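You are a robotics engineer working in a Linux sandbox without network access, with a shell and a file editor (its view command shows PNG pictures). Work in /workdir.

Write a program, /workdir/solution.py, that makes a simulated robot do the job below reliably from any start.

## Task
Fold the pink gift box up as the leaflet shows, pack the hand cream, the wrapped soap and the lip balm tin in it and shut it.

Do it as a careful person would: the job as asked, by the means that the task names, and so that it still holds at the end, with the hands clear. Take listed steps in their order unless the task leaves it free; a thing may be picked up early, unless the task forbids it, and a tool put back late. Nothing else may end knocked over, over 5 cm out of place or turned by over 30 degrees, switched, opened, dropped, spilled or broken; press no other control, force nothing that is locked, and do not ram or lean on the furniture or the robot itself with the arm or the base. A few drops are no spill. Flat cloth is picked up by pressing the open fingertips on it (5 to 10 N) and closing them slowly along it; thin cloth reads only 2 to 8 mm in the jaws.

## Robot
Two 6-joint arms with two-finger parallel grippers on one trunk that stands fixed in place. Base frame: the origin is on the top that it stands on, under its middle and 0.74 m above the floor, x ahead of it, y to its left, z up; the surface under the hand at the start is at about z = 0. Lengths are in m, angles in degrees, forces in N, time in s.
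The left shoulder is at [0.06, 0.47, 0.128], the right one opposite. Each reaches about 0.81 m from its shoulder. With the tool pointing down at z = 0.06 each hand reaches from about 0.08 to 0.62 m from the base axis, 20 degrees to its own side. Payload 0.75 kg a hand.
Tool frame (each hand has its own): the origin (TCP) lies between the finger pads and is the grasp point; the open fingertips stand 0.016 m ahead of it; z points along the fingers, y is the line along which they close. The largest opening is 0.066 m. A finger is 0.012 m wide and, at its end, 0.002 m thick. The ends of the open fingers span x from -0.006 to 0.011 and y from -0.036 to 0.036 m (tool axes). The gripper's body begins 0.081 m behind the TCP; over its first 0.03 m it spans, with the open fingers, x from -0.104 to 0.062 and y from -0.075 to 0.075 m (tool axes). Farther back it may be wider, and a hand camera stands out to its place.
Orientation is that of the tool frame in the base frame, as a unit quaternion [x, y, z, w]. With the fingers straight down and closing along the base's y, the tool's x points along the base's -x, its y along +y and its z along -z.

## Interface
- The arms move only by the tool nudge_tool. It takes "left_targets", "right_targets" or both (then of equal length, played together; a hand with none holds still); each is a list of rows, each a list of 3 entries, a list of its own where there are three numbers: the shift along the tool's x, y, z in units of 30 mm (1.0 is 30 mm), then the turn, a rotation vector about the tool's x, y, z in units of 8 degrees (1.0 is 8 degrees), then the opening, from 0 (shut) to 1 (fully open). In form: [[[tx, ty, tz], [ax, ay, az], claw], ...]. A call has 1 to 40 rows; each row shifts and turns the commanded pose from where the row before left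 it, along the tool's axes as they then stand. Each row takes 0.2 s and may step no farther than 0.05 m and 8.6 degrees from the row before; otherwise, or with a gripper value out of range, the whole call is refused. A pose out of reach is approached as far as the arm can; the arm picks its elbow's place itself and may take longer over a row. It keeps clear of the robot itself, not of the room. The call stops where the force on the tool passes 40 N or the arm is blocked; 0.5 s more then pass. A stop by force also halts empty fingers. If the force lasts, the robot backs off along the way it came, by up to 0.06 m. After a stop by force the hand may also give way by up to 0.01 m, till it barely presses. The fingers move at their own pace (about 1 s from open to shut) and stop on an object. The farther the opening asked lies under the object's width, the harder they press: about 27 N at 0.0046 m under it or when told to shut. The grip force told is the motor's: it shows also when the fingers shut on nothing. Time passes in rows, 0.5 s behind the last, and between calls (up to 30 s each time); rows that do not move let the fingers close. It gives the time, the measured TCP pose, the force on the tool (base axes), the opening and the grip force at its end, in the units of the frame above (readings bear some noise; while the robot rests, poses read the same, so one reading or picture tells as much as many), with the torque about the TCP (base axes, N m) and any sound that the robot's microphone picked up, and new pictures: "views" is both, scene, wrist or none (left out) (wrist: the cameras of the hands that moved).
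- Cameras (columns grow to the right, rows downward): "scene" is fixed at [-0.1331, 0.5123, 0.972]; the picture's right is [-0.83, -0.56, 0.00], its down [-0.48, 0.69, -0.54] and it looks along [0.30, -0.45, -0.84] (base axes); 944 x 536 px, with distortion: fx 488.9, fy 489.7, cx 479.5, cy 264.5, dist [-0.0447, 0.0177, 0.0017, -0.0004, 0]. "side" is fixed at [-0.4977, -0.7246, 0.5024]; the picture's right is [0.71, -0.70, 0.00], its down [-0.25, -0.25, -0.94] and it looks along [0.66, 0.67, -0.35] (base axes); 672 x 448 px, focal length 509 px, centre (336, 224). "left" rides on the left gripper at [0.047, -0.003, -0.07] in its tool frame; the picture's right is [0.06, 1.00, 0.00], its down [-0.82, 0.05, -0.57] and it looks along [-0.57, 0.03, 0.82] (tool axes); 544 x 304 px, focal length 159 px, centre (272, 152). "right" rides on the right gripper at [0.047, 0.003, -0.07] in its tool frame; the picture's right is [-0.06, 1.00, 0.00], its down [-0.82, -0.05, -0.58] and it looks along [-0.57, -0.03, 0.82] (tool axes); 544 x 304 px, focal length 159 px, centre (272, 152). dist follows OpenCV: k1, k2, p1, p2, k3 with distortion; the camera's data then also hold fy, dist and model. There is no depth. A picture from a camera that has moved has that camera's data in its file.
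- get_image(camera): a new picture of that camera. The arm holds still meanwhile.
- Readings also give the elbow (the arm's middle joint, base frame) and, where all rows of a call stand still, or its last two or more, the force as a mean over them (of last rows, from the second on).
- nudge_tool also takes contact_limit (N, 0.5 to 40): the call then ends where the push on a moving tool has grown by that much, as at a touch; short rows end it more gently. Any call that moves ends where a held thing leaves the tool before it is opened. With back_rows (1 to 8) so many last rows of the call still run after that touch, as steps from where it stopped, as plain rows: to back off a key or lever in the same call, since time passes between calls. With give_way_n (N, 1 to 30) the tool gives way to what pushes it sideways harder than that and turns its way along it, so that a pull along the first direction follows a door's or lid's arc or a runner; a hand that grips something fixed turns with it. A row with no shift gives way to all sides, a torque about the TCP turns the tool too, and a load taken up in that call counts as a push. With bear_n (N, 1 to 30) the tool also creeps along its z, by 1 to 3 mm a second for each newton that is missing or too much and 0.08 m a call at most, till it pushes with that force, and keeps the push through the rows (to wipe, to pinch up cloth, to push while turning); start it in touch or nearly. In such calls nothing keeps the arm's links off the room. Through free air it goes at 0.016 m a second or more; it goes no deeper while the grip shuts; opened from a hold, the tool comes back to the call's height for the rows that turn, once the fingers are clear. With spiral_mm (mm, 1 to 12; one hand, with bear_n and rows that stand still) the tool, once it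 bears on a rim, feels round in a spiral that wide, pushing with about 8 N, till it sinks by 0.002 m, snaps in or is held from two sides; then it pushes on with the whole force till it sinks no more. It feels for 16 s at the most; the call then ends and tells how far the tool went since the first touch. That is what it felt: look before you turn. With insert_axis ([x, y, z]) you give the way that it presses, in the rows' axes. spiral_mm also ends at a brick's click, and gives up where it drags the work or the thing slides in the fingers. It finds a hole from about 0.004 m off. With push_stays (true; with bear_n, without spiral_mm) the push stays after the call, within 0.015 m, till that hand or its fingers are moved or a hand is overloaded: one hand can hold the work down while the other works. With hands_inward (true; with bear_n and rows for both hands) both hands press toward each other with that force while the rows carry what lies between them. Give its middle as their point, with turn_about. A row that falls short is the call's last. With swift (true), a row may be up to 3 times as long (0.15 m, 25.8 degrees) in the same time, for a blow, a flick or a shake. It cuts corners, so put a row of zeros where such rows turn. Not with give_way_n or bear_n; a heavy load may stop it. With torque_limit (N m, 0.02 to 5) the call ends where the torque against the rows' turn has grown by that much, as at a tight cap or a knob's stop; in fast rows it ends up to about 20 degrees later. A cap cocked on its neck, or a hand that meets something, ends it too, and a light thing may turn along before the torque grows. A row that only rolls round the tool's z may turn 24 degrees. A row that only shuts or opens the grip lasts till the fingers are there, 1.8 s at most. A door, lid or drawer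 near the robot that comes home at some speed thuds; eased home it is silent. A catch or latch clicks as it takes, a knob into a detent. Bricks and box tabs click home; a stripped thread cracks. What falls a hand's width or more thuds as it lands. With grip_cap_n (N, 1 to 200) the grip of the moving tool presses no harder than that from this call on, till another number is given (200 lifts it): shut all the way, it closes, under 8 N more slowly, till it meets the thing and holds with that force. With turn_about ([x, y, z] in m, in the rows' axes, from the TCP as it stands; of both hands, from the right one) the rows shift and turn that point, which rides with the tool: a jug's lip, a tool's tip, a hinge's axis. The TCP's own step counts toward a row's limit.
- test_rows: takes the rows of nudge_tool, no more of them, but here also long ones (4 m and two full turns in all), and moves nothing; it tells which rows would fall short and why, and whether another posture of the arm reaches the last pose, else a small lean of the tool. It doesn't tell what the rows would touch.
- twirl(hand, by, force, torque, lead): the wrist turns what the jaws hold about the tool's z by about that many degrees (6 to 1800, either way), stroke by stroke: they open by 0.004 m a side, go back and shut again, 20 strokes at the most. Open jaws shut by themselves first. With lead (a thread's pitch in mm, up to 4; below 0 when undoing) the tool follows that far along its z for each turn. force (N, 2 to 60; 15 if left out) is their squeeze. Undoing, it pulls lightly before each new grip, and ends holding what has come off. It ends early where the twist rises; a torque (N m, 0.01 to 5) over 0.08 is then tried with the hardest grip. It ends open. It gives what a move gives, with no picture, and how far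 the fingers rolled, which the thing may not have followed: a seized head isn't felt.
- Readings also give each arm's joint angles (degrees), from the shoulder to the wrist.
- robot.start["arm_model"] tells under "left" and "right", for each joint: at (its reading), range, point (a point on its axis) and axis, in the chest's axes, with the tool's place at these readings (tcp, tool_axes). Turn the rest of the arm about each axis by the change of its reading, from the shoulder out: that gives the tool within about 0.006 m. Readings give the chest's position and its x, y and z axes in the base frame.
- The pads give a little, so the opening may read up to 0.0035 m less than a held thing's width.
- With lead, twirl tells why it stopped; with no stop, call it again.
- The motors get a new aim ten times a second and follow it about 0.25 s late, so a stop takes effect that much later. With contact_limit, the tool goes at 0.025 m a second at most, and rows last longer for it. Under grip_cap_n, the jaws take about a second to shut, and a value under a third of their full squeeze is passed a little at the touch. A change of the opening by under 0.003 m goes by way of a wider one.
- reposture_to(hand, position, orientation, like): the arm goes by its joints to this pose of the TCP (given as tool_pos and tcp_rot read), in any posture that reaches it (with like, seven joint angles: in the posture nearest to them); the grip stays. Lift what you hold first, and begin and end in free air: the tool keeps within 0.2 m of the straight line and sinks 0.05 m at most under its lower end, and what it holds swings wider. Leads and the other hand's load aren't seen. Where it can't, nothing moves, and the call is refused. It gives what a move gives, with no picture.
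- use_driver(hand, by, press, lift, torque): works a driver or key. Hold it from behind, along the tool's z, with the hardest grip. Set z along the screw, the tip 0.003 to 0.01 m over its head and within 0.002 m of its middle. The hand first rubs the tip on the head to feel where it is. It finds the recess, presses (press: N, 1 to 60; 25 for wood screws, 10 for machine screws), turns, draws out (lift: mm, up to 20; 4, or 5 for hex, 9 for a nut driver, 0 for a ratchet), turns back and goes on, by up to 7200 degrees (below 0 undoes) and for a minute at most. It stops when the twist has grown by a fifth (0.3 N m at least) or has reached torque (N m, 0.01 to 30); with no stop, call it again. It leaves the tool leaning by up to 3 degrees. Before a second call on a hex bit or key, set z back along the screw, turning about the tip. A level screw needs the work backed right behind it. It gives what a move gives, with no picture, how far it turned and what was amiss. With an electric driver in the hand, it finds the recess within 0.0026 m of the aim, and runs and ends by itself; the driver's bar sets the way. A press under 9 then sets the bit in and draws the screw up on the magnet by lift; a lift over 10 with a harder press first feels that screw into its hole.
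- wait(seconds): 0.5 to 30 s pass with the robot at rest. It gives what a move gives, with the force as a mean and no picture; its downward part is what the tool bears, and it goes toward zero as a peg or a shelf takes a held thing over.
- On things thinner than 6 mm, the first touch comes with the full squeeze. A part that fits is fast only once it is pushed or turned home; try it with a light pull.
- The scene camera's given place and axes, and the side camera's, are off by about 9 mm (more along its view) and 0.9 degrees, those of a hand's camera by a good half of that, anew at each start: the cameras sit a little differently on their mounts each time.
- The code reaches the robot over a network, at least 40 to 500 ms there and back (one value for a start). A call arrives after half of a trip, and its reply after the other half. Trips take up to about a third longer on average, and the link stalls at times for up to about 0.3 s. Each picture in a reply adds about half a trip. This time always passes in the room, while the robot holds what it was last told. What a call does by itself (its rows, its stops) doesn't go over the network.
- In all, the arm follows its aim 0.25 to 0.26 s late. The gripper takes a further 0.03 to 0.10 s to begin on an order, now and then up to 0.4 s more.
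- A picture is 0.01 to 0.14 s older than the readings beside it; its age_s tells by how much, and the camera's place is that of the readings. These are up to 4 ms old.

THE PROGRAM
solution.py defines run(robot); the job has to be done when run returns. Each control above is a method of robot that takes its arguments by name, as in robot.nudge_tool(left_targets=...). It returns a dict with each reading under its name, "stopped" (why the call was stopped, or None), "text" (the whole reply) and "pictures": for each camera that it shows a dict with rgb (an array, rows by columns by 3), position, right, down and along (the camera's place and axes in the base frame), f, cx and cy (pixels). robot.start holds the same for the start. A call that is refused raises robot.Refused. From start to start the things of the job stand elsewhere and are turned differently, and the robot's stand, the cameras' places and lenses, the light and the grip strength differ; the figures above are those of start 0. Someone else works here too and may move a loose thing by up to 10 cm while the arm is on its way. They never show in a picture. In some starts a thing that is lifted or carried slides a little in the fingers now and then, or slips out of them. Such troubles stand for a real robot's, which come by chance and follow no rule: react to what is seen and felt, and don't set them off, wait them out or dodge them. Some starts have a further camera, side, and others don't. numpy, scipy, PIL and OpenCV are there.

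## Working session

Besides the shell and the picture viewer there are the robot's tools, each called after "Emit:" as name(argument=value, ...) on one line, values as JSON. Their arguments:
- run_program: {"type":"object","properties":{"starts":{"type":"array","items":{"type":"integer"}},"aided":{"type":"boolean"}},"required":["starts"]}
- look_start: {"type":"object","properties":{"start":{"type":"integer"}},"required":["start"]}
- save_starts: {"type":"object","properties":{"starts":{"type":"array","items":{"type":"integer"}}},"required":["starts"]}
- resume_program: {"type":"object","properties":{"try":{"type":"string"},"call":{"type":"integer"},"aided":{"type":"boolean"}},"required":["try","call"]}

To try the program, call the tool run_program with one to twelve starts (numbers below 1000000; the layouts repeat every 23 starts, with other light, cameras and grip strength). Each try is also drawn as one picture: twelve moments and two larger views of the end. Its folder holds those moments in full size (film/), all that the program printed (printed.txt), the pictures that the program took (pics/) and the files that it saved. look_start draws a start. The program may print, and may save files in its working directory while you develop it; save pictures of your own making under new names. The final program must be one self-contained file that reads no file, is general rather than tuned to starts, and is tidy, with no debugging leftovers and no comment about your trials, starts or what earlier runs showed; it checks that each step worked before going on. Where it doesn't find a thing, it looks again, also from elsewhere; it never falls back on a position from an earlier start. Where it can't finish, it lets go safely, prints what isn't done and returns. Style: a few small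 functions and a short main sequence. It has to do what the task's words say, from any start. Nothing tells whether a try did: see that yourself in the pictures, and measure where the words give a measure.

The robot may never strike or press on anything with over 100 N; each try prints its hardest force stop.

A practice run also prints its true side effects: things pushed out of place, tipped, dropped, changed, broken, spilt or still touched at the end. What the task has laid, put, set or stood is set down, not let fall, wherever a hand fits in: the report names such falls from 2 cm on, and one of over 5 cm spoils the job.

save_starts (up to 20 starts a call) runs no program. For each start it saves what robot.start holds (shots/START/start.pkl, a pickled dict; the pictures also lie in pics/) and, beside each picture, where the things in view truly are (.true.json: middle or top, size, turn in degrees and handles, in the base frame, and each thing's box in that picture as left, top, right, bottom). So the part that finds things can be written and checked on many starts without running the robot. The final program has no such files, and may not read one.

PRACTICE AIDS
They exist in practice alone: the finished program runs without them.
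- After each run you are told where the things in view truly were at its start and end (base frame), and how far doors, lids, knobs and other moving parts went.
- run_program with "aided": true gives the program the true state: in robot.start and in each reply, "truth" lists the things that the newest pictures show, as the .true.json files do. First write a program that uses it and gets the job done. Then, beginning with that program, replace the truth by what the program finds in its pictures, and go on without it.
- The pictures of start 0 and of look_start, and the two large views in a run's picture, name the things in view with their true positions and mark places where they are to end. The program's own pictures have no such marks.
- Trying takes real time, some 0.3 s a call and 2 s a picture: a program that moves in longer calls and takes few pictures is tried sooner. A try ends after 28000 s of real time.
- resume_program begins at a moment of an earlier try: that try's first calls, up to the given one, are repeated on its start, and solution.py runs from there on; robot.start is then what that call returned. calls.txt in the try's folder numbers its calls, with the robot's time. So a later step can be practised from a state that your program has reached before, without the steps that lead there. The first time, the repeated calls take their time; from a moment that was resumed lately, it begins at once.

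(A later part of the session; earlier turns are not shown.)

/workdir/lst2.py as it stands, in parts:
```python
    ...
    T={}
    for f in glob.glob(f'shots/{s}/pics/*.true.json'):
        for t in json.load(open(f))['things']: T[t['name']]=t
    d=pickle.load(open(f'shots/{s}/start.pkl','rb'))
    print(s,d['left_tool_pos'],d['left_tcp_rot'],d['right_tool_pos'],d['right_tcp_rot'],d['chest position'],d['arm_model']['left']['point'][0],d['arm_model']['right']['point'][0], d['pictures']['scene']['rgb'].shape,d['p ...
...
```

```bash
cd /workdir; ls -R runs/003_start3; cut -c1-420 runs/003_start3/printed.txt; head -5 runs/003_start3/calls.txt | cut -c1-300
```

```text
runs/003_start3:
calls.txt
film
film.png
pics
printed.txt
solution.py

runs/003_start3/film:
00_0s.png
01_7s.png
02_7s.png
03_13s.png
04_18s.png
05_23s.png
06_23s.png
07_29s.png
08_34s.png
09_38s.png
10_38s.png
11_40s.png

runs/003_start3/pics:
000_left.json
000_left.png
000_right.json
000_right.png
000_scene.json
000_scene.png
000_side.json
000_side.png
038_left.json
038_left.png
038_scene.json
038_scene.png
040_left.json
040_left.png
/workdir/runs/003_start3 ['.link', 'solution.py', 'printed.txt', 'pics']
0.0 [0.3361, 0.4634, 0.2724] [0.0, 1.0, 0.002, -0.004] [0.7, 0.0, 0.0] 0.066 None
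time: 0.9
left_tool_pos: [0.3361, 0.4634, 0.2724]
left_tcp_rot: [0.0, 1.0, 0.002, -0.004]
left_wrist_force: [-1.1, 0.4, -0.6]
left_mean force: [-0.43, -0.27, -0.72]
left_ft_torque: [-0.06, -0.04, -0.02]
left_grip_width: 0.066
left_finger_force: 0.0
left_joint angles: [1.5, -14.9, 0.0, 97.5, -0.2, 98.0, 1.4]
left_elbow: [0.041, 0.4736, 0.4323]
right_tool_pos: [0.396, -0.4696, 0.2048]
right_tcp_rot: [0.0, 1.0, 0.001, -0.004]
right_wrist_force: [0.7, 0.2, 1.1]
right_mean force: [0.54, -0.21, -0.05]
right_ft_torque: [0.06, 0.09, 0.02]
right_grip_width: 0.0657
right_finger_force: 0.2
right_joint angles: [0.0, -3.9, 0.0, 99.0, 0.1, 85.5, -0.1]
right_elbow: [0.0989, -0.4705, 0.4331]
left joints allow a turn about the tool's z of: [170.0, -170.0]
chest position: [0.0, 0.0001, 0.128]
chest axes: [[1.0, 0.0, 0.0], [0.0, 1.0, 0.0], [0.0, 0.0, 1.0]]
['stopped', 'text', 'time', 'left_tool_pos', 'left_tcp_rot', 'left_wrist_force', 'left_mean force', 'left_ft_torque', 'left_grip_width', 'left_finger_force', 'left_joint angles', 'left_elbow', 'right_tool_pos', 'right_tcp_rot', 'right_wrist_force', 'right_mean force', 'right_ft_torque', 'right_grip_width', 'right_finger_force', 'right_joint angles', 'right_elbow', "left joints allow a turn about the tool's z of", 'ch
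2.0 [0.3361, 0.4634, 0.2724] [0.0, 1.0, 0.002, -0.004] [-0.2, 0.8, -1.1] 0.066 None
3.0 [0.3361, 0.4634, 0.2725] [0.0, 1.0, 0.002, -0.004] [-0.7, 0.1, 0.0] 0.066 None
4.1 [0.3361, 0.4634, 0.2725] [0.0, 1.0, 0.002, -0.004] [-0.8, -0.4, -1.0] 0.066 None
7.0 [0.1855, 0.1656, 0.2706] [0.0, 1.0, 0.008, 0.0] [-1.2, 2.8, -2.4] 0.066 None
8.2 [0.1846, 0.1641, 0.2708] [0.0, 1.0, 0.008, 0.0] [-1.1, 2.3, -2.6] 0.066 None
9.2 [0.1846, 0.1639, 0.271] [0.0, 1.0, 0.008, 0.001] [-0.8, 1.9, -1.9] 0.066 None
10.3 [0.1846, 0.1638, 0.2712] [0.0, 1.0, 0.007, 0.001] [-1.1, 1.7, -1.4] 0.066 None
11.5 [0.1846, 0.1636, 0.2713] [0.0, 1.0, 0.007, 0.001] [-0.1, 1.2, -1.5] 0.066 None
12.6 [0.1834, 0.1631, 0.2716] [0.0, 1.0, 0.007, 0.001] [0.2, 1.1, -0.6] 0.066 None
13.7 [0.1828, 0.1628, 0.2712] [0.0, 1.0, 0.007, 0.001] [1.0, -0.1, 0.2] 0.066 None
14.8 [0.1826, 0.1628, 0.2711] [0.001, 1.0, 0.008, 0.001] [0.0, 0.0, 0.3] 0.066 None
15.9 [0.1815, 0.1626, 0.2712] [0.001, 1.0, 0.008, 0.0] [0.1, 0.0, 1.5] 0.066 None
17.0 [0.1814, 0.1627, 0.2711] [0.001, 1.0, 0.008, 0.0] [-0.1, -0.1, 1.4] 0.066 None
18.1 [0.1814, 0.1627, 0.2709] [0.001, 1.0, 0.008, 0.0] [0.3, -0.1, 1.4] 0.066 None
19.1 [0.1817, 0.1629, 0.2707] [0.001, 1.0, 0.009, 0.0] [0.1, 0.9, -0.5] 0.066 None
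20.2 [0.1824, 0.1633, 0.2707] [0.0, 1.0, 0.009, 0.0] [-0.3, 0.3, 0.8] 0.066 None
21.2 [0.1834, 0.1633, 0.2705] [0.0, 1.0, 0.009, 0.0] [0.4, 2.7, -1.1] 0.066 None
22.3 [0.1846, 0.164, 0.2707] [0.0, 1.0, 0.009, 0.0] [-0.8, 1.5, -1.4] 0.066 None
23.4 [0.1849, 0.1635, 0.2707] [0.0, 1.0, 0.007, 0.001] [-0.3, -1.0, 1.2] 0.066 None
24.5 [0.1851, 0.1629, 0.2686] [0.0, 1.0, 0.007, 0.0] [0.1, -1.2, 2.1] 0.066 None
25.6 [0.1853, 0.1632, 0.267] [0.0, 1.0, 0.007, 0.0] [0.7, -1.0, 1.3] 0.066 None
26.7 [0.1855, 0.1627, 0.2644] [0.0, 1.0, 0.007, 0.0] [0.5, -1.8, 2.3] 0.066 None
27.8 [0.1856, 0.1625, 0.2616] [0.0, 1.0, 0.008, 0.0] [1.1, -1.9, 2.0] 0.066 None
28.8 [0.1855, 0.1628, 0.259] [0.0, 1.0, 0.009, 0.0] [0.3, -1.8, 2.1] 0.066 None
29.9 [0.1855, 0.1631, 0.2588] [0.0, 1.0, 0.01, -0.001] [-1.3, 0.6, -1.3] 0.066 None
30.9 [0.1853, 0.164, 0.2594] [0.0, 1.0, 0.011, -0.002] [-0.9, 2.2, -2.7] 0.066 None
32.1 [0.1852, 0.1638, 0.2622] [0.0, 1.0, 0.011, -0.001] [-0.7, 2.2, -3.2] 0.066 None
33.2 [0.1849, 0.1643, 0.2639] [0.0, 1.0, 0.012, -0.002] [-0.1, 2.3, -2.9] 0.066 None
34.3 [0.1849, 0.1643, 0.2653] [0.0, 1.0, 0.011, -0.001] [-0.6, 1.9, -2.4] 0.066 None
35.3 [0.1851, 0.1642, 0.2682] [0.0, 1.0, 0.01, -0.001] [-0.7, 2.5, -2.7] 0.066 None
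time: 38.2
left_tool_pos: [0.186, 0.078, 0.1797]
left_tcp_rot: [0.0, 1.0, 0.011, 0.0]
left_wrist_force: [-1.3, 1.9, -1.3]
left_ft_torque: [0.05, -0.01, -0.01]
left_grip_width: 0.0
left_finger_force: 21.9
left_joint angles: [72.4, 11.4, 0.0, 84.5, -0.4, 85.3, 72.4]
left_elbow: [0.0984, 0.3576, 0.4082]
right_tool_pos: [0.3958, -0.4695, 0.2044]
right_tcp_rot: [-0.001, 1.0, 0.0, -0.004]
right_wrist_force: [-0.2, 0.4, -0.4]
right_ft_torque: [0.0, 0.0, -0.02]
right_grip_width: 0.0657
right_finger_force: 0.1
right_joint angles: [0.1, -4.0, 0.0, 99.2, 0.0, 85.3, -0.1]
right_elbow: [0.0989, -0.4705, 0.4331]
left joints allow a turn about the tool's z of: [240.0, -100.0]
chest position: [0.0, 0.0001, 0.128]
chest axes: [[1.0, 0.0, 0.0], [0.0, 1.0, 0.0], [0.0, 0.0, 1.0]] 3.542604446411133
['stopped', 'text', 'time', 'left_tool_pos', 'left_tcp_rot', 'left_wrist_force', 'left_ft_torque', 'left_grip_width', 'left_finger_force', 'left_joint angles', 'left_elbow', 'right_tool_pos', 'right_tcp_rot', 'right_wrist_force', 'right_ft_torque', 'right_grip_width', 'right_finger_force', 'right_joint angles', 'right_elbow', "left joints allow a turn about the tool's z of", 'chest position', 'chest axes', 'truth', '
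[{'name': 'pink gift box', 'centre': [0.22, -0.022, 0.002], 'size': [0.163, 0.173, 0.003], 'yaw': 173.0, 'tilt': 0, 'foot_top_z': [0.0, 0.003]}, {'name': 'hand cream', 'centre': [0.258, 0.283, 0.019], 'size': [0.09, 0.03, 0.02], 'yaw': -84.0, 'tilt': 0, 'foot_top_z': [0.009, 0.029]}, {'name': 'pink gift box inside', 'top': [0.22, -0.023, 0.003], 'size': [0.136, 0.136], 'yaw': 173.0}, {'name': 'wrapped soap', 'centre'
{'stopped': None, 'text': 'left hand would fall short: row 1 (row 1: the arm is stretched; short by 0.16 m and 0.0 degrees; no clear posture reaches the last pose from here)', 'left hand would fall short': 'row 1 (row 1: the arm is stretched; short by 0.16 m and 0.0 degrees; no clear posture reaches the last pose from here)', 'truth': [{'name': 'pink gift box', 'centre': [0.22, -0.022, 0.002], 'size': [0.163, 0.173, 
taken ['stopped', 'text', 'taken', 'truth', 'pictures'] 0.9869284629821777
{'position': array([0.1385, 0.0734, 0.2496]), 'right': array([-0.0612,  0.9978,  0.0218]), 'down': array([0.8158, 0.0374, 0.5772]), 'along': array([ 0.5752,  0.0531, -0.8163]), 'f': 159.3, 'cx': 272.0, 'cy': 152.0, 'age_s': 0.026}
1 0.9 s nudge_tool
2 2.0 s nudge_tool
3 3.0 s nudge_tool
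4 4.1 s nudge_tool
5 7.0 s nudge_tool
```

```bash
cd /workdir; python3 -c "
import cv2
a=cv2.imread('runs/003_start3/pics/040_left.png'); cv2.imwrite('t.png',cv2.resize(a,None,fx=2,fy=2,interpolation=cv2.INTER_CUBIC))"
```

```text
(no output)
```

View /workdir/t.png

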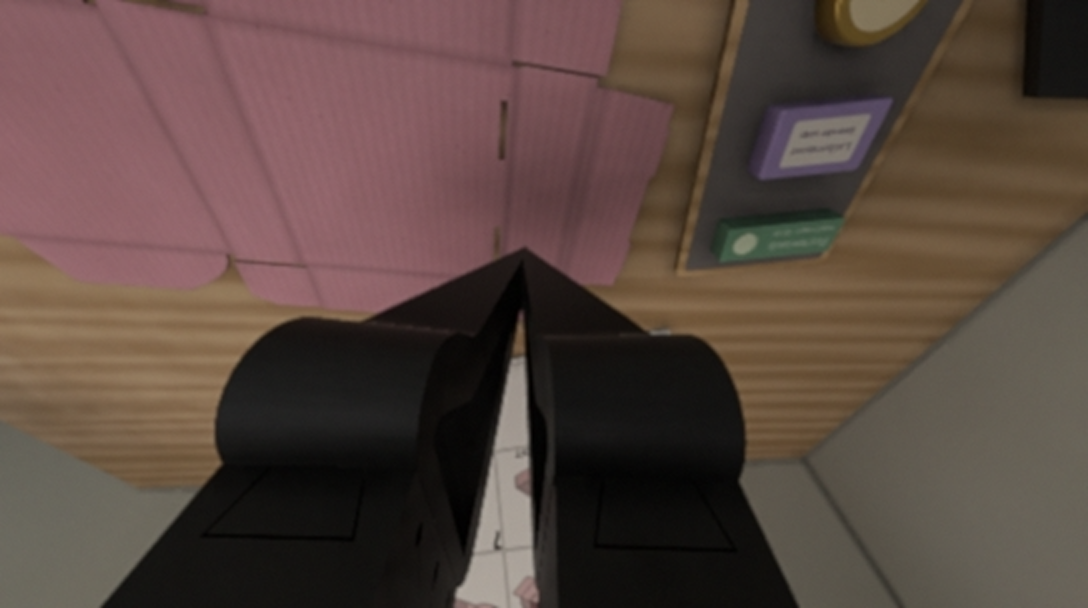

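View /workdir/runs/003_start3/film.png

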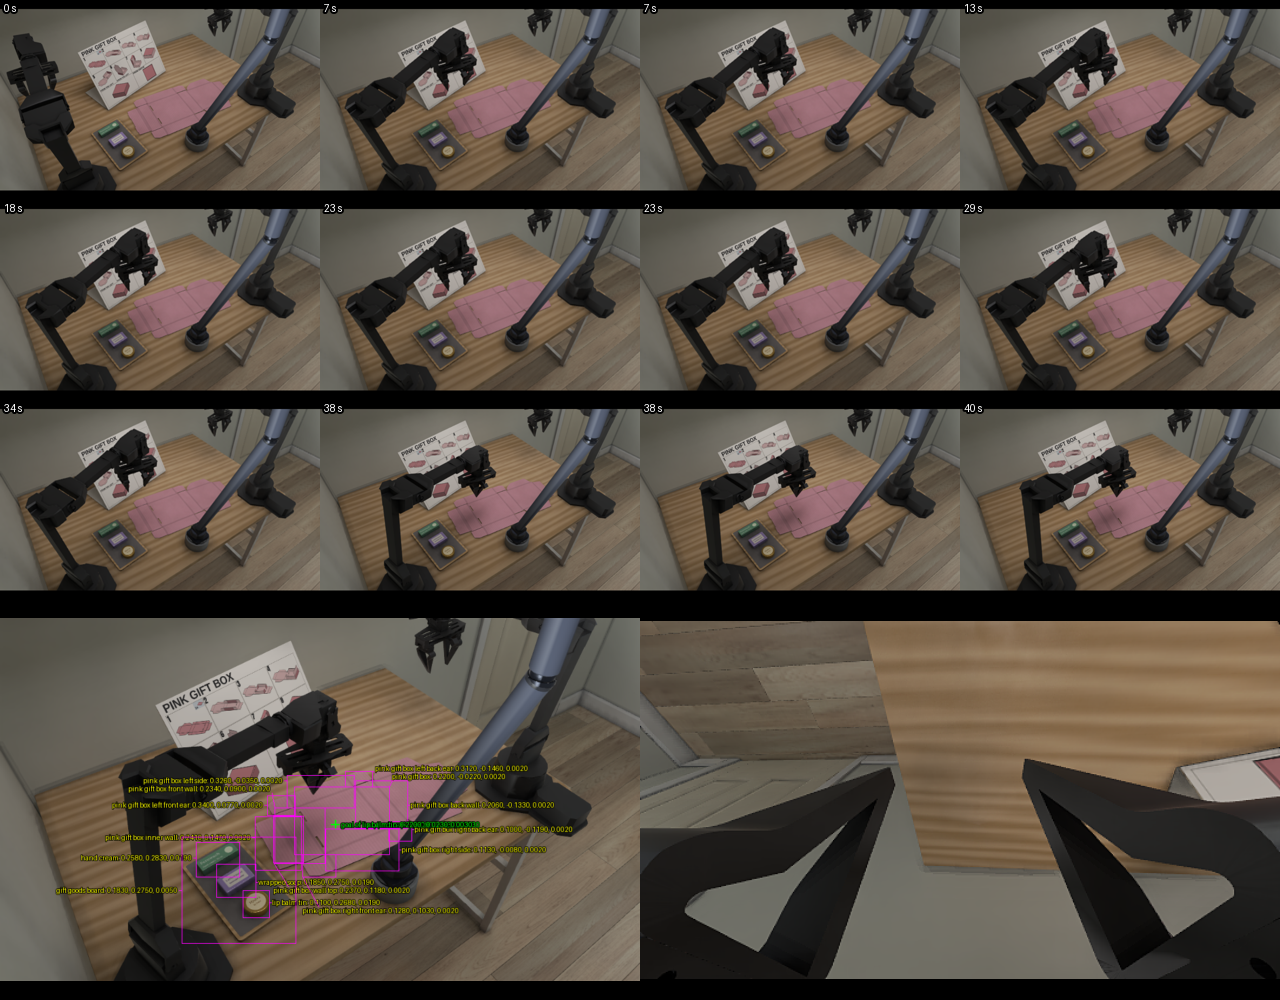

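```bash
mkdir -p /workdir/dev; cd /workdir/dev; cat > lib0.py <<'E'
import numpy as np, pickle, time
from scipy.spatial.transform import Rotation as Rot
A=np.array
def unit(v): v=A(v,float); return v/np.linalg.norm(v)
def rv(axis,deg): return Rot.from_rotvec(unit(axis)*np.radians(deg)).as_matrix()
def axes(z,y):
    z=unit(z); y=A(y,float); y=unit(y-z*(y@z)); return np.column_stack([np.cross(y,z),y,z])
TIP=A([0.0025,0,0.016])
LOG=[]
class Arm:
    def __init__(s,robot,name):
        s.robot=robot; s.n=name; s.r=robot.start; s.sync(); s.g=min(1,s.r[name+'_grip_width']/0.066)
    def read(s):
        return A(s.r[s.n+'_tool_pos']),Rot.from_quat(s.r[s.n+'_tcp_rot']).as_matrix()
    def sync(s): s.p,s.R=s.read()
    def tip(s): p,R=s.read(); return p+R@TIP
    def ctip(s): return s.p+s.R@TIP
    def rows(s,way,step=0.03,turn=8):
        out=[]
        for w in way:
            t,R,g=(list(w)+[None,None])[:3]
            R=s.R if R is None else R; g=s.g if g is None else g
            t0,R0,g0=s.ctip(),s.R,s.g
            d=Rot.from_matrix(R0.T@R).as_rotvec()
            n=int(max(1,np.ceil(np.linalg.norm(t-t0)/step),np.ceil(np.degrees(np.linalg.norm(d))/turn)))
            for i in range(1,n+1):
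                Ri=R0@Rot.from_rotvec(d*i/n).as_matrix(); pi=t0+(t-t0)*i/n-Ri@TIP
                out.append([list(map(float,s.R.T@(pi-s.p)/0.03)),list(map(float,np.degrees(d/n)/8)),float(g0+(g-g0)*i/n)])
                s.p,s.R=pi,Ri
            s.g=g
        return out
    def go(s,way,step=0.03,turn=8,**kw):
        rows=s.rows(way,step,turn)
        views=kw.pop('views',None)
        for i in range(0,len(rows),40):
            k=dict(kw)
            if views and i+40>=len(rows): k['views']=views
            s.r=s.robot.nudge_tool(**{s.n+'_targets':rows[i:i+40]},**k)
            LOG.append((s.n,s.p,s.R,s.r))
            if s.r['stopped']:
                print('  STOP',s.r['stopped']); s.sync(); break
        return s.r
    def show(s,tag='',F=None):
        t=s.tip(); c=s.ctip(); f=A(s.r[s.n+'_wrist_force'])
        if F: t=F.inv(t); c=F.inv(c); f=F.R.T@f
        print(tag,s.n,'t',s.r['time'],'tip',np.round(t,1),'cmd',np.round(c,1),'F',np.round(f,1),'w',s.r[s.n+'_grip_width'],angles(s.r))
class Frame:
    def __init__(s,c,yaw): s.c=A([c[0],c[1],0]); s.R=rv([0,0,1],yaw); s.yaw=yaw
    def __call__(s,x,y,z): return s.c+s.R@A([x,y,z])/1000
    def inv(s,p): return s.R.T@(p-s.c)*1000
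    def ax(s,z,y): return s.R@axes(z,y)
def things(r): return {t['name'].replace('pink gift box','').strip() or 'box':t for t in r.get('truth',[])}
def angles(r):
    T=things(r)
    o={k:t['now'] for k,t in T.items() if 'now' in t and abs(t['now'])>0.4}
    if 'box' in T: o['box']=T['box']['centre']+[T['box']['yaw'],T['box']['tilt']]
    return o
def true_frame(r):
    b=things(r)['inside']; return Frame(b['top'],b['yaw'])
E
cat > e1.py <<'E'
def run(robot):
    L,R=Arm(robot,'left'),Arm(robot,'right'); F=true_frame(robot.start)
    Rr=F.ax([0,-0.7,-1],[1,0,0]); 
    if Rr[2,0]<0: Rr=Rr@rv([0,0,1],180)
    R.go([(F(0,150,200),Rr,1),(F(0,50,25),Rr)])
    R.go([(F(0,50,-20),)],step=0.003,contact_limit=4); R.show('touch',F)
    for i in range(3):
        R.go([(R.ctip()-[0,0,0.002],)]); R.show('press',F)
    # left side wall (x<0), lean outward 20 deg, outer finger pad against the edge
    Rl=F.ax([0.36,0.2,-1],[1,0,0])
    L.go([(F(-110,-150,200),Rl,1),(F(-115,-40,40),Rl)],views='both'); L.show('above',F)
    L.go([(F(-115,-40,-10),)],step=0.003,contact_limit=3); L.show('touch',F)
    z=F.inv(L.tip())[2]+0.5
    L.go([(F(-115,-40,z),)],views='both'); L.show('up',F)
    for x in range(-112,-92,3):
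        L.go([(F(x,-40,z),)]); L.show('in',F)
    L.go([(F(x,-40,z),)],views='both')
    for k in range(1,8):
        L.go([(F(x+k*k*0.3,-40,z+3*k),)]); L.show('up',F)
    L.go([(L.ctip(),)],views='both')
E
cat lib0.py e1.py > ../solution.py
```

```text
(no output)
```

Emit:
run_program(starts=[5], aided=true)

```text
start 5: the program ran to its end; ended at 35 s after 24 calls; force stops 0; side effects: none; picture: runs/004_start5/film.png
truly, at the start (base frame, m): pink gift box middle [0.166, -0.078, 0.002], turned -175.0 degrees; hand cream middle [0.233, 0.257, 0.019], turned -99.0 degrees; pink gift box inside top [0.166, -0.079, 0.003], turned -175.0 degrees; wrapped soap middle [0.16, 0.268, 0.019], turned -99.0 degrees; lip balm tin middle [0.085, 0.28, 0.019], turned -99.0 degrees; pink gift box left front ear middle [0.264, 0.043, 0.002], turned to -0.0 degrees (shut 90.0, open 0.0); pink gift box left side middle [0.273, -0.069, 0.002], turned to -0.0 degrees (shut 90.0, open 0.0); gift box leaflet middle [0.501, 0.029, 0.133], turned -83.0 degrees; pink gift box front wall middle [0.157, 0.034, 0.002], turned to -0.0 degrees (shut 90.0, open 0.0); pink gift box wall top middle [0.155, 0.063, 0.002], turned to -0.0 degrees (shut 90.0, open 0.0); pink gift box inner wall middle [0.153, 0.091, 0.002], turned to -0.0 degrees (shut 90.0, open 0.0); pink gift box left back ear middle [0.282, -0.181, 0.002], turned to 0.0 degrees (shut 90.0, open 0.0); pink gift box back wall middle [0.175, -0.19, 0.002], turned to -0.0 degrees (shut 90.0, open 0.0); pink gift box right front ear middle [0.05, 0.026, 0.002], turned to -0.0 degrees (shut 90.0, open 0.0); pink gift box right side middle [0.059, -0.086, 0.002], turned to -0.0 degrees (shut 90.0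, open 0.0); gift goods board middle [0.158, 0.268, 0.005], turned -99.0 degrees
truly, at the end (base frame, m): pink gift box middle [0.155, -0.077, 0.002], turned -173.0 degrees; hand cream middle [0.233, 0.257, 0.019], turned -99.0 degrees; pink gift box inside top [0.155, -0.078, 0.003], turned -173.0 degrees; wrapped soap middle [0.16, 0.268, 0.019], turned -99.0 degrees; lip balm tin middle [0.085, 0.28, 0.019], turned -99.0 degrees; pink gift box left side middle [0.261, -0.064, 0.002], turned to -0.0 degrees (shut 90.0, open 0.0); pink gift box back wall middle [0.168, -0.188, 0.002], turned to -0.0 degrees (shut 90.0, open 0.0); pink gift box left front ear middle [0.248, 0.048, 0.002], turned to 0.0 degrees (shut 90.0, open 0.0); pink gift box left back ear middle [0.274, -0.175, 0.002], turned to 0.0 degrees (shut 90.0, open 0.0); pink gift box front wall middle [0.142, 0.035, 0.002], turned to 0.0 degrees (shut 90.0, open 0.0); pink gift box right back ear middle [0.062, -0.2, 0.002], turned to 0.0 degrees (shut 90.0, open 0.0); pink gift box right side middle [0.049, -0.089, 0.002], turned to 0.0 degrees (shut 90.0, open 0.0); pink gift box wall top middle [0.138, 0.064, 0.002], turned to -0.0 degrees (shut 90.0, open 0.0); pink gift box lid middle [0.181, -0.294, 0.002], turned to 0.0 degrees (shut 90.0, open 0.0); pink gift box inner wall middle [0.135, 0.092, 0.002], turned to -0.0 degrees (shut 90.0, open 0.0); pink gift box left lid wing middle [0.277, -0.286, 0.002], turned to 0.0 degrees (shut 90.0, open 0.0)
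truly, parts that move: pink gift box left front ear turns from 90 (shut) to 0 (open) degrees: -0 at the start, -0 to -0 on the way, 0 at the end; pink gift box left side turns from 90 (shut) to 0 (open) degrees: -0 at the start, -0 to -0 on the way, -0 at the end; pink gift box front wall turns from 90 (shut) to 0 (open) degrees: -0 at the start, -0 to -0 on the way, 0 at the end; pink gift box wall top turns from 90 (shut) to 0 (open) degrees: -0 at the start, -0 to -0 on the way, -0 at the end; pink gift box inner wall turns from 90 (shut) to 0 (open) degrees: -0 at the start, -0 to -0 on the way, -0 at the end; pink gift box left back ear turns from 90 (shut) to 0 (open) degrees: 0 at the start, 0 to 0 on the way, 0 at the end; pink gift box back wall turns from 90 (shut) to 0 (open) degrees: -0 at the start, -0 to -0 on the way, -0 at the end; pink gift box right front ear turns from 90 (shut) to 0 (open) degrees: -0 at the start, -0 to -0 on the way, -0 at the end
ove left t 15.6 tip [-118.2  -47.8   38. ] cmd [-115.  -40.   40.] F [ 1.2 -4.7  0.6] w 0.066 {'box': [0.167, -0.075, 0.002, -176.0, 0]}
  STOP stopped in row 12 (left hand): the force on the tool changed by as much as was asked; the commanded pose now lies on the row's line, as far along as the tool got
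touch left t 18.9 tip [-119.5  -41.8   12.7] cmd [-119.5  -41.8   12.7] F [ 1.1 -3.   3.3] w 0.0658 {'box': [0.167, -0.075, 0.002, -176.0, 0]}
up left t 19.8 tip [-119.4  -41.7   12.8] cmd [-115.   -40.    13.2] F [-2.  -0.2  1.7] w 0.0661 {'box': [0.167, -0.075, 0.002, -176.0, 0]}
in left t 21.0 tip [-119.1  -41.2   12.5] cmd [-112.   -40.    13.2] F [-3.6  2.4  6.2] w 0.066 {'box': [0.167, -0.075, 0.002, -176.0, 0]}
in left t 21.9 tip [-119.   -41.1   12.5] cmd [-109.   -40.    13.2] F [-6.2  4.1  4.7] w 0.0661 {'box': [0.167, -0.075, 0.002, -176.0, 0]}
in left t 22.8 tip [-117.6  -41.2   12.4] cmd [-106.   -40.    13.2] F [-6.   4.7  6.1] w 0.0661 {'box': [0.167, -0.075, 0.002, -176.0, 0]}
in left t 23.7 tip [-115.4  -41.7   12.6] cmd [-103.   -40.    13.2] F [-6.5  3.5  5.6] w 0.0661 {'box': [0.167, -0.075, 0.002, -176.0, 0]}
in left t 24.6 tip [-113.3  -41.6   12.6] cmd [-100.   -40.    13.2] F [-6.5  4.2  5.6] w 0.0661 {'box': [0.167, -0.075, 0.002, -176.0, 0]}
in left t 25.5 tip [-110.5  -41.6   12.5] cmd [-97.  -40.   13.2] F [-7.7  3.3  5.9] w 0.0661 {'box': [0.167, -0.075, 0.002, -176.0, 0]}
in left t 26.4 tip [-107.3  -41.4   12.7] cmd [-94.  -40.   13.2] F [-7.8  3.6  5.9] w 0.0661 {'box': [0.167, -0.075, 0.002, -176.0, 0]}
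up left t 28.4 tip [-97.7 -39.7  12.7] cmd [-93.7 -40.   16.2] F [-1.2  2.4  0.2] w 0.0661 {'box': [0.164, -0.076, 0.002, -175.0, 0]}
up left t 29.3 tip [-96.1 -40.8  12.8] cmd [-92.8 -40.   19.2] F [-1.2  1.   0.5] w 0.0661 {'box': [0.163, -0.076, 0.002, -175.0, 0]}
up left t 30.2 tip [-93.8 -40.8  13.1] cmd [-91.3 -40.   22.2] F [-1.1  1.9 -0.5] w 0.0661 {'box': [0.161, -0.076, 0.002, -174.0, 0]}
up left t 31.1 tip [-91.  -41.1  13.2] cmd [-89.2 -40.   25.2] F [-1.4  3.4 -1.6] w 0.0661 {'box': [0.158, -0.076, 0.002, -174.0, 0]}
up left t 32.0 tip [-88.4 -41.1  13.3] cmd [-86.5 -40.   28.2] F [-1.5  5.3 -1.3] w 0.0661 {'box': [0.156, -0.076, 0.002, -173.0, 0]}
up left t 32.9 tip [-85.6 -40.6  16.7] cmd [-83.2 -40.   31.2] F [-3.2  5.3 -1.7] w 0.0661 {'box': [0.155, -0.077, 0.002, -173.0, 0]}
up left t 33.8 tip [-81.4 -40.5  19.8] cmd [-79.3 -40.   34.2] F [-2.3  4.4 -1.4] w 0.0661 {'box': [0.155, -0.077, 0.002, -173.0, 0]}
```

```bash
cd /workdir; head -7 runs/004_start5/printed.txt | cut -c1-220; ls runs/004_start5/pics; cat > mont.py <<'E'
import sys,cv2,numpy as np,glob,os
# usage: mont.py cols scale files...
cols=int(sys.argv[1]); sc=float(sys.argv[2]); fs=sys.argv[3:]
crop=os.environ.get('CROP')
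ims=[]
for f in fs:
    a=cv2.imread(f)
    if crop:
        x0,y0,x1,y1=map(int,crop.split(',')); a=a[y0:y1,x0:x1]
    a=cv2.resize(a,None,fx=sc,fy=sc,interpolation=cv2.INTER_CUBIC if sc>1 else cv2.INTER_AREA)
    g=float(os.environ.get('GAMMA',0.75)); a=(255*(a/255.)**g).astype(np.uint8)
    cv2.putText(a,os.path.basename(f)[:-4],(3,14),0,0.5,(0,255,255),1); ims.append(a)
h=max(a.shape[0] for a in ims); w=max(a.shape[1] for a in ims)
ims=[cv2.copyMakeBorder(a,0,h-a.shape[0],0,w-a.shape[1],0) for a in ims]
while len(ims)%cols: ims.append(ims[0]*0)
cv2.imwrite('/workdir/t.png',np.vstack([np.hstack(ims[i:i+cols]) for i in range(0,len(ims),cols)]))
E
python3 mont.py 2 1 runs/004_start5/pics/0[0-9][1-9]_left.png runs/004_start5/pics/0[1-9]0_left.png 2>/dev/null || python3 mont.py 2 1 $(ls runs/004_start5/pics/*_left.png | tail -3) runs/004_start5/film/08*
```

```text
  STOP stopped in row 14 (right hand): the force on the tool changed by as much as was asked; the commanded pose now lies on the row's line, as far along as the tool got
touch right t 8.0 tip [-1.7 45.4  2.3] cmd [-1.7 45.4  2.3] F [-0.1 -2.1  4. ] w 0.066 {'box': [0.167, -0.077, 0.002, -176.0, 0]}
press right t 8.9 tip [-2.2 44.6  3. ] cmd [-1.7 45.4  0.3] F [-0.2 -0.6  0.9] w 0.066 {'box': [0.167, -0.077, 0.002, -176.0, 0]}
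press right t 9.8 tip [-2.5 43.9  2.9] cmd [-1.7 45.4 -1.7] F [0.7 0.3 2. ] w 0.066 {'box': [0.167, -0.077, 0.002, -176.0, 0]}
press right t 10.7 tip [-3.1 42.8  2.7] cmd [-1.7 45.4 -3.7] F [1.5 2.1 6.1] w 0.066 {'box': [0.167, -0.076, 0.002, -176.0, 0]}
above left t 15.6 tip [-118.2  -47.8   38. ] cmd [-115.  -40.   40.] F [ 1.2 -4.7  0.6] w 0.066 {'box': [0.167, -0.075, 0.002, -176.0, 0]}
  STOP stopped in row 12 (left hand): the force on the tool changed by as much as was asked; the commanded pose now lies on the row's line, as far along as the tool got
000_left.json
000_left.png
000_right.json
000_right.png
000_scene.json
000_scene.png
000_side.json
000_side.png
007_left.json
007_left.png
007_scene.json
007_scene.png
009_left.json
009_left.png
009_scene.json
009_scene.png
018_left.json
018_left.png
018_scene.json
018_scene.png
027_left.json
027_left.png
027_scene.json
027_scene.png
```

View /workdir/t.png

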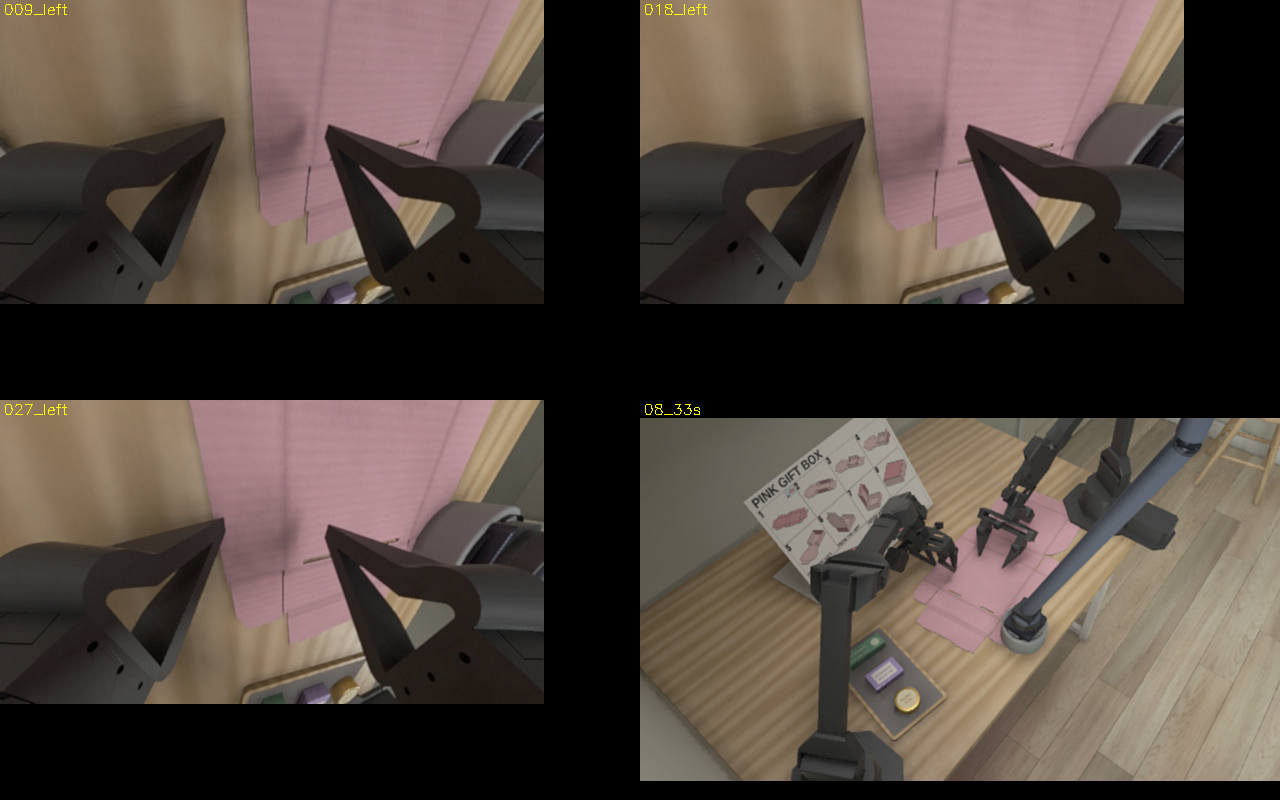

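```bash
cd /workdir; cat > dev/outline.py <<'E'
import json,pickle,glob,numpy as np,cv2
S=3.0
xs=np.arange(-150,150,1/S); ys=np.arange(-220,360,1/S)
X,Y=np.meshgrid(xs,ys,indexing='ij')
def proj(c,P):
    d=P-c['position']; z=d@c['along']; x=d@c['right']/z; y=d@c['down']/z
    if 'dist' in c:
        k1,k2,p1,p2,k3=c['dist']; r=x*x+y*y; m=1+k1*r+k2*r*r+k3*r**3
        x,y=x*m+2*p1*x*y+p2*(r+2*x*x),y*m+p1*(r+2*y*y)+2*p2*x*y
    return np.float32(c['f']*x+c['cx']),np.float32(c.get('fy',c['f'])*y+c['cy'])
def pink(a):
    a=a.astype(np.float32)+1; return np.clip((np.log(a[...,2]/a[...,1])+0.2)*5,-1,1)*0.5+0.5
half=[(0,-196.6),(79,-196.6),(79,-143),(125,-143),(133,-130),(133,125),(125,139),(80,139),(117,175),(117,270),(77,299),(72,341),(0,341)]
poly=np.array(half+[(-x,y) for x,y in half[::-1]])
tm=np.zeros(X.shape,np.float32); cv2.fillPoly(tm,[np.int32(np.c_[(poly[:,1]+220)*S,(poly[:,0]+150)*S])],1)
ims=[]
for s in range(23):
    T={t['name']:t for f in glob.glob(f'shots/{s}/pics/*.true.json') for t in json.load(open(f))['things']}
    c=pickle.load(open(f'shots/{s}/start.pkl','rb'))['pictures']['scene']
    print(s,c.get('model'),c.get('dist'))
    b=T['pink gift box inside']; a=np.radians(b['yaw'])
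    P=np.stack([b['top'][0]+(X*np.cos(a)-Y*np.sin(a))/1000,b['top'][1]+(X*np.sin(a)+Y*np.cos(a))/1000,X*0+0.003],-1)
    ims.append(cv2.remap(c['rgb'],*proj(c,P),cv2.INTER_CUBIC))
ref=tm
Hs=[np.eye(3,dtype=np.float32) for _ in ims]
for it,bl in enumerate([15,5,2]):
    out=[];ws=[]
    for i,im in enumerate(ims):
        if i in(18,): continue
        f=im.astype(np.float32)
        ok=cv2.erode(np.uint8((f[...,0]>f[...,2]*1.1)&(f[...,0]>60)),np.ones((11,11)))
        try:
            _,Hs[i]=cv2.findTransformECC(cv2.GaussianBlur(ref,(0,0),bl),cv2.GaussianBlur(pink(im)*ok,(0,0),bl)/(cv2.GaussianBlur(np.float32(ok),(0,0),bl)+1e-3),Hs[i],cv2.MOTION_HOMOGRAPHY if it else cv2.MOTION_HOMOGRAPHY,(3,25,1e-5),ok,1)
        except cv2.error: continue
        w=lambda a:cv2.warpPerspective(a,Hs[i],X.shape[::-1],flags=cv2.WARP_INVERSE_MAP|cv2.INTER_LINEAR)
        out.append(w(f)); ws.append(w(np.float32(ok)))
    m=sum(o*w[...,None] for o,w in zip(out,ws))/(sum(ws)[...,None]+1e-3); ref=pink(m)
np.save('dev/mean.npy',m)
m=np.clip((m+1.5*(m-cv2.GaussianBlur(m,(0,0),5)))*1.3,0,255).astype(np.uint8)[...,::-1].copy()
for y in range(-200,360,20): cv2.putText(m,str(y),(int((y+220)*S)-12,12),0,0.4,(0,0,0)); 
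for x in range(-140,150,20): cv2.putText(m,str(x),(0,int((x+150)*S)+4),0,0.4,(0,0,0)); 
for y in range(-200,360,10):
  for x in range(-140,150,10): m[int((x+150)*S),int((y+220)*S)]=0
cv2.imwrite('t.png',m)
E
time python3 dev/outline.py
```

```text
0 radial [-0.0447  0.0177  0.0017 -0.0004  0.    ]
1 radial [-0.0447  0.0177  0.0017 -0.0004  0.    ]
2 radial [-0.0447  0.0177  0.0017 -0.0004  0.    ]
3 radial [-0.0447  0.0177  0.0017 -0.0004  0.    ]
4 radial [-0.0447  0.0177  0.0017 -0.0004  0.    ]
5 radial [-0.0447  0.0177  0.0017 -0.0004  0.    ]
6 radial [-0.0447  0.0177  0.0017 -0.0004  0.    ]
7 radial [-0.0447  0.0177  0.0017 -0.0004  0.    ]
8 radial [-0.0447  0.0177  0.0017 -0.0004  0.    ]
9 radial [-0.0447  0.0177  0.0017 -0.0004  0.    ]
10 radial [-0.0447  0.0177  0.0017 -0.0004  0.    ]
11 radial [-0.0447  0.0177  0.0017 -0.0004  0.    ]
12 radial [-0.0447  0.0177  0.0017 -0.0004  0.    ]
13 radial [-0.0447  0.0177  0.0017 -0.0004  0.    ]
14 radial [-0.0447  0.0177  0.0017 -0.0004  0.    ]
15 radial [-0.0447  0.0177  0.0017 -0.0004  0.    ]
16 radial [-0.0447  0.0177  0.0017 -0.0004  0.    ]
17 radial [-0.0447  0.0177  0.0017 -0.0004  0.    ]
18 radial [-0.0447  0.0177  0.0017 -0.0004  0.    ]
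19 radial [-0.0447  0.0177  0.0017 -0.0004  0.    ]
20 radial [-0.0447  0.0177  0.0017 -0.0004  0.    ]
21 radial [-0.0447  0.0177  0.0017 -0.0004  0.    ]
22 radial [-0.0447  0.0177  0.0017 -0.0004  0.    ]
real	0m46.107s
user	0m48.469s
sys	0m4.365s
```

View /workdir/t.png

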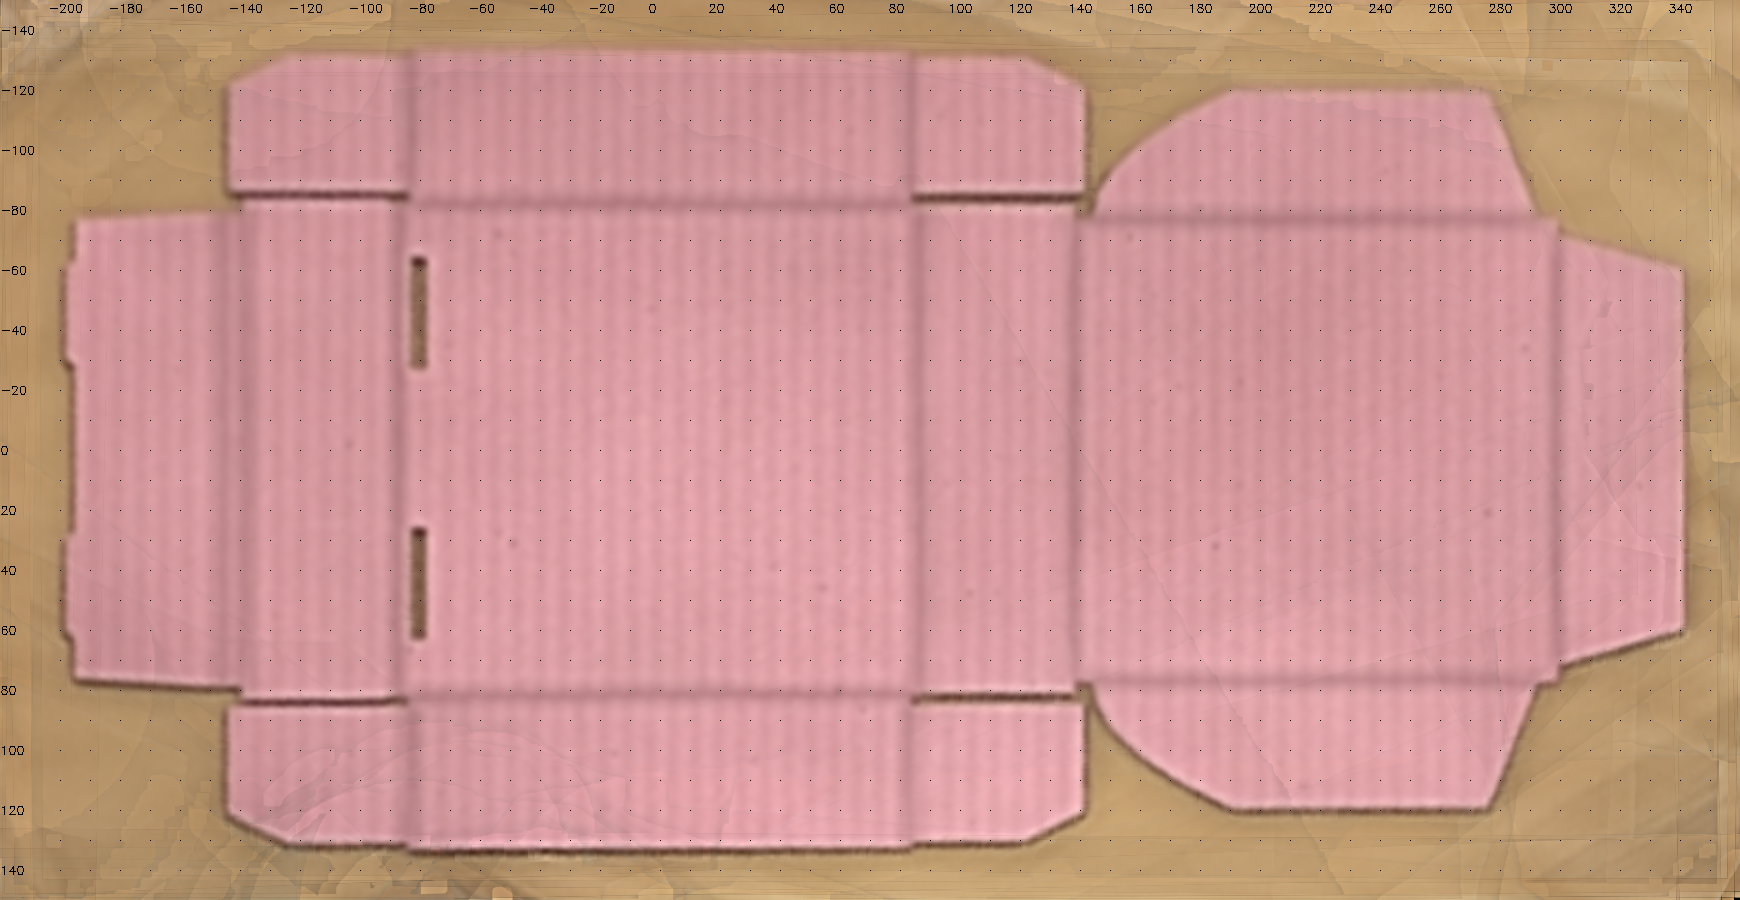

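```bash
cd /workdir/dev; cat > e2.py <<'E'
def run(robot):
    L,R=Arm(robot,'left'),Arm(robot,'right'); F=true_frame(robot.start)
    rng=np.random.default_rng(1)
    R.go([(A([0.3,-0.4,0.25]),)])
    for a,sg in((L,1),(R,-1)):
        home=a.ctip(),a.R
        a.go([(A([0.2,0.15*sg,0.2]),axes([0,-sg*0.4,-1],[-sg,0,0]) ,1)])
        for i in range(26):
            p=A([rng.uniform(0.13,0.29),F.c[1]+rng.uniform(-0.1,0.1),rng.uniform(0.04,0.11)])
            z=[rng.uniform(-0.6,0.3),-sg*rng.uniform(0.2,1.1),-1]
            ang=np.radians(rng.uniform(-60,60)+(0 if i<13 else 150*sg))
            y=[-sg*np.cos(ang),sg*np.sin(ang),0]
            if i==13:
                a.go([(A([0.2,0.1*sg,0.15]),axes([0,-sg*0.4,-1],[0,1,0]))])
            a.go([(p,axes(z,y))]); 
            a.go([(p,),(p,)],views='wrist'); a.show()
        a.go([(A([0.2,0.15*sg,0.2]),axes([0,-sg*0.4,-1],[0,1,0])),home])
    pickle.dump((robot.start,LOG),open('log.pkl','wb'))
E
cat lib0.py e2.py > ../solution.py
```

```text
(no output)
```

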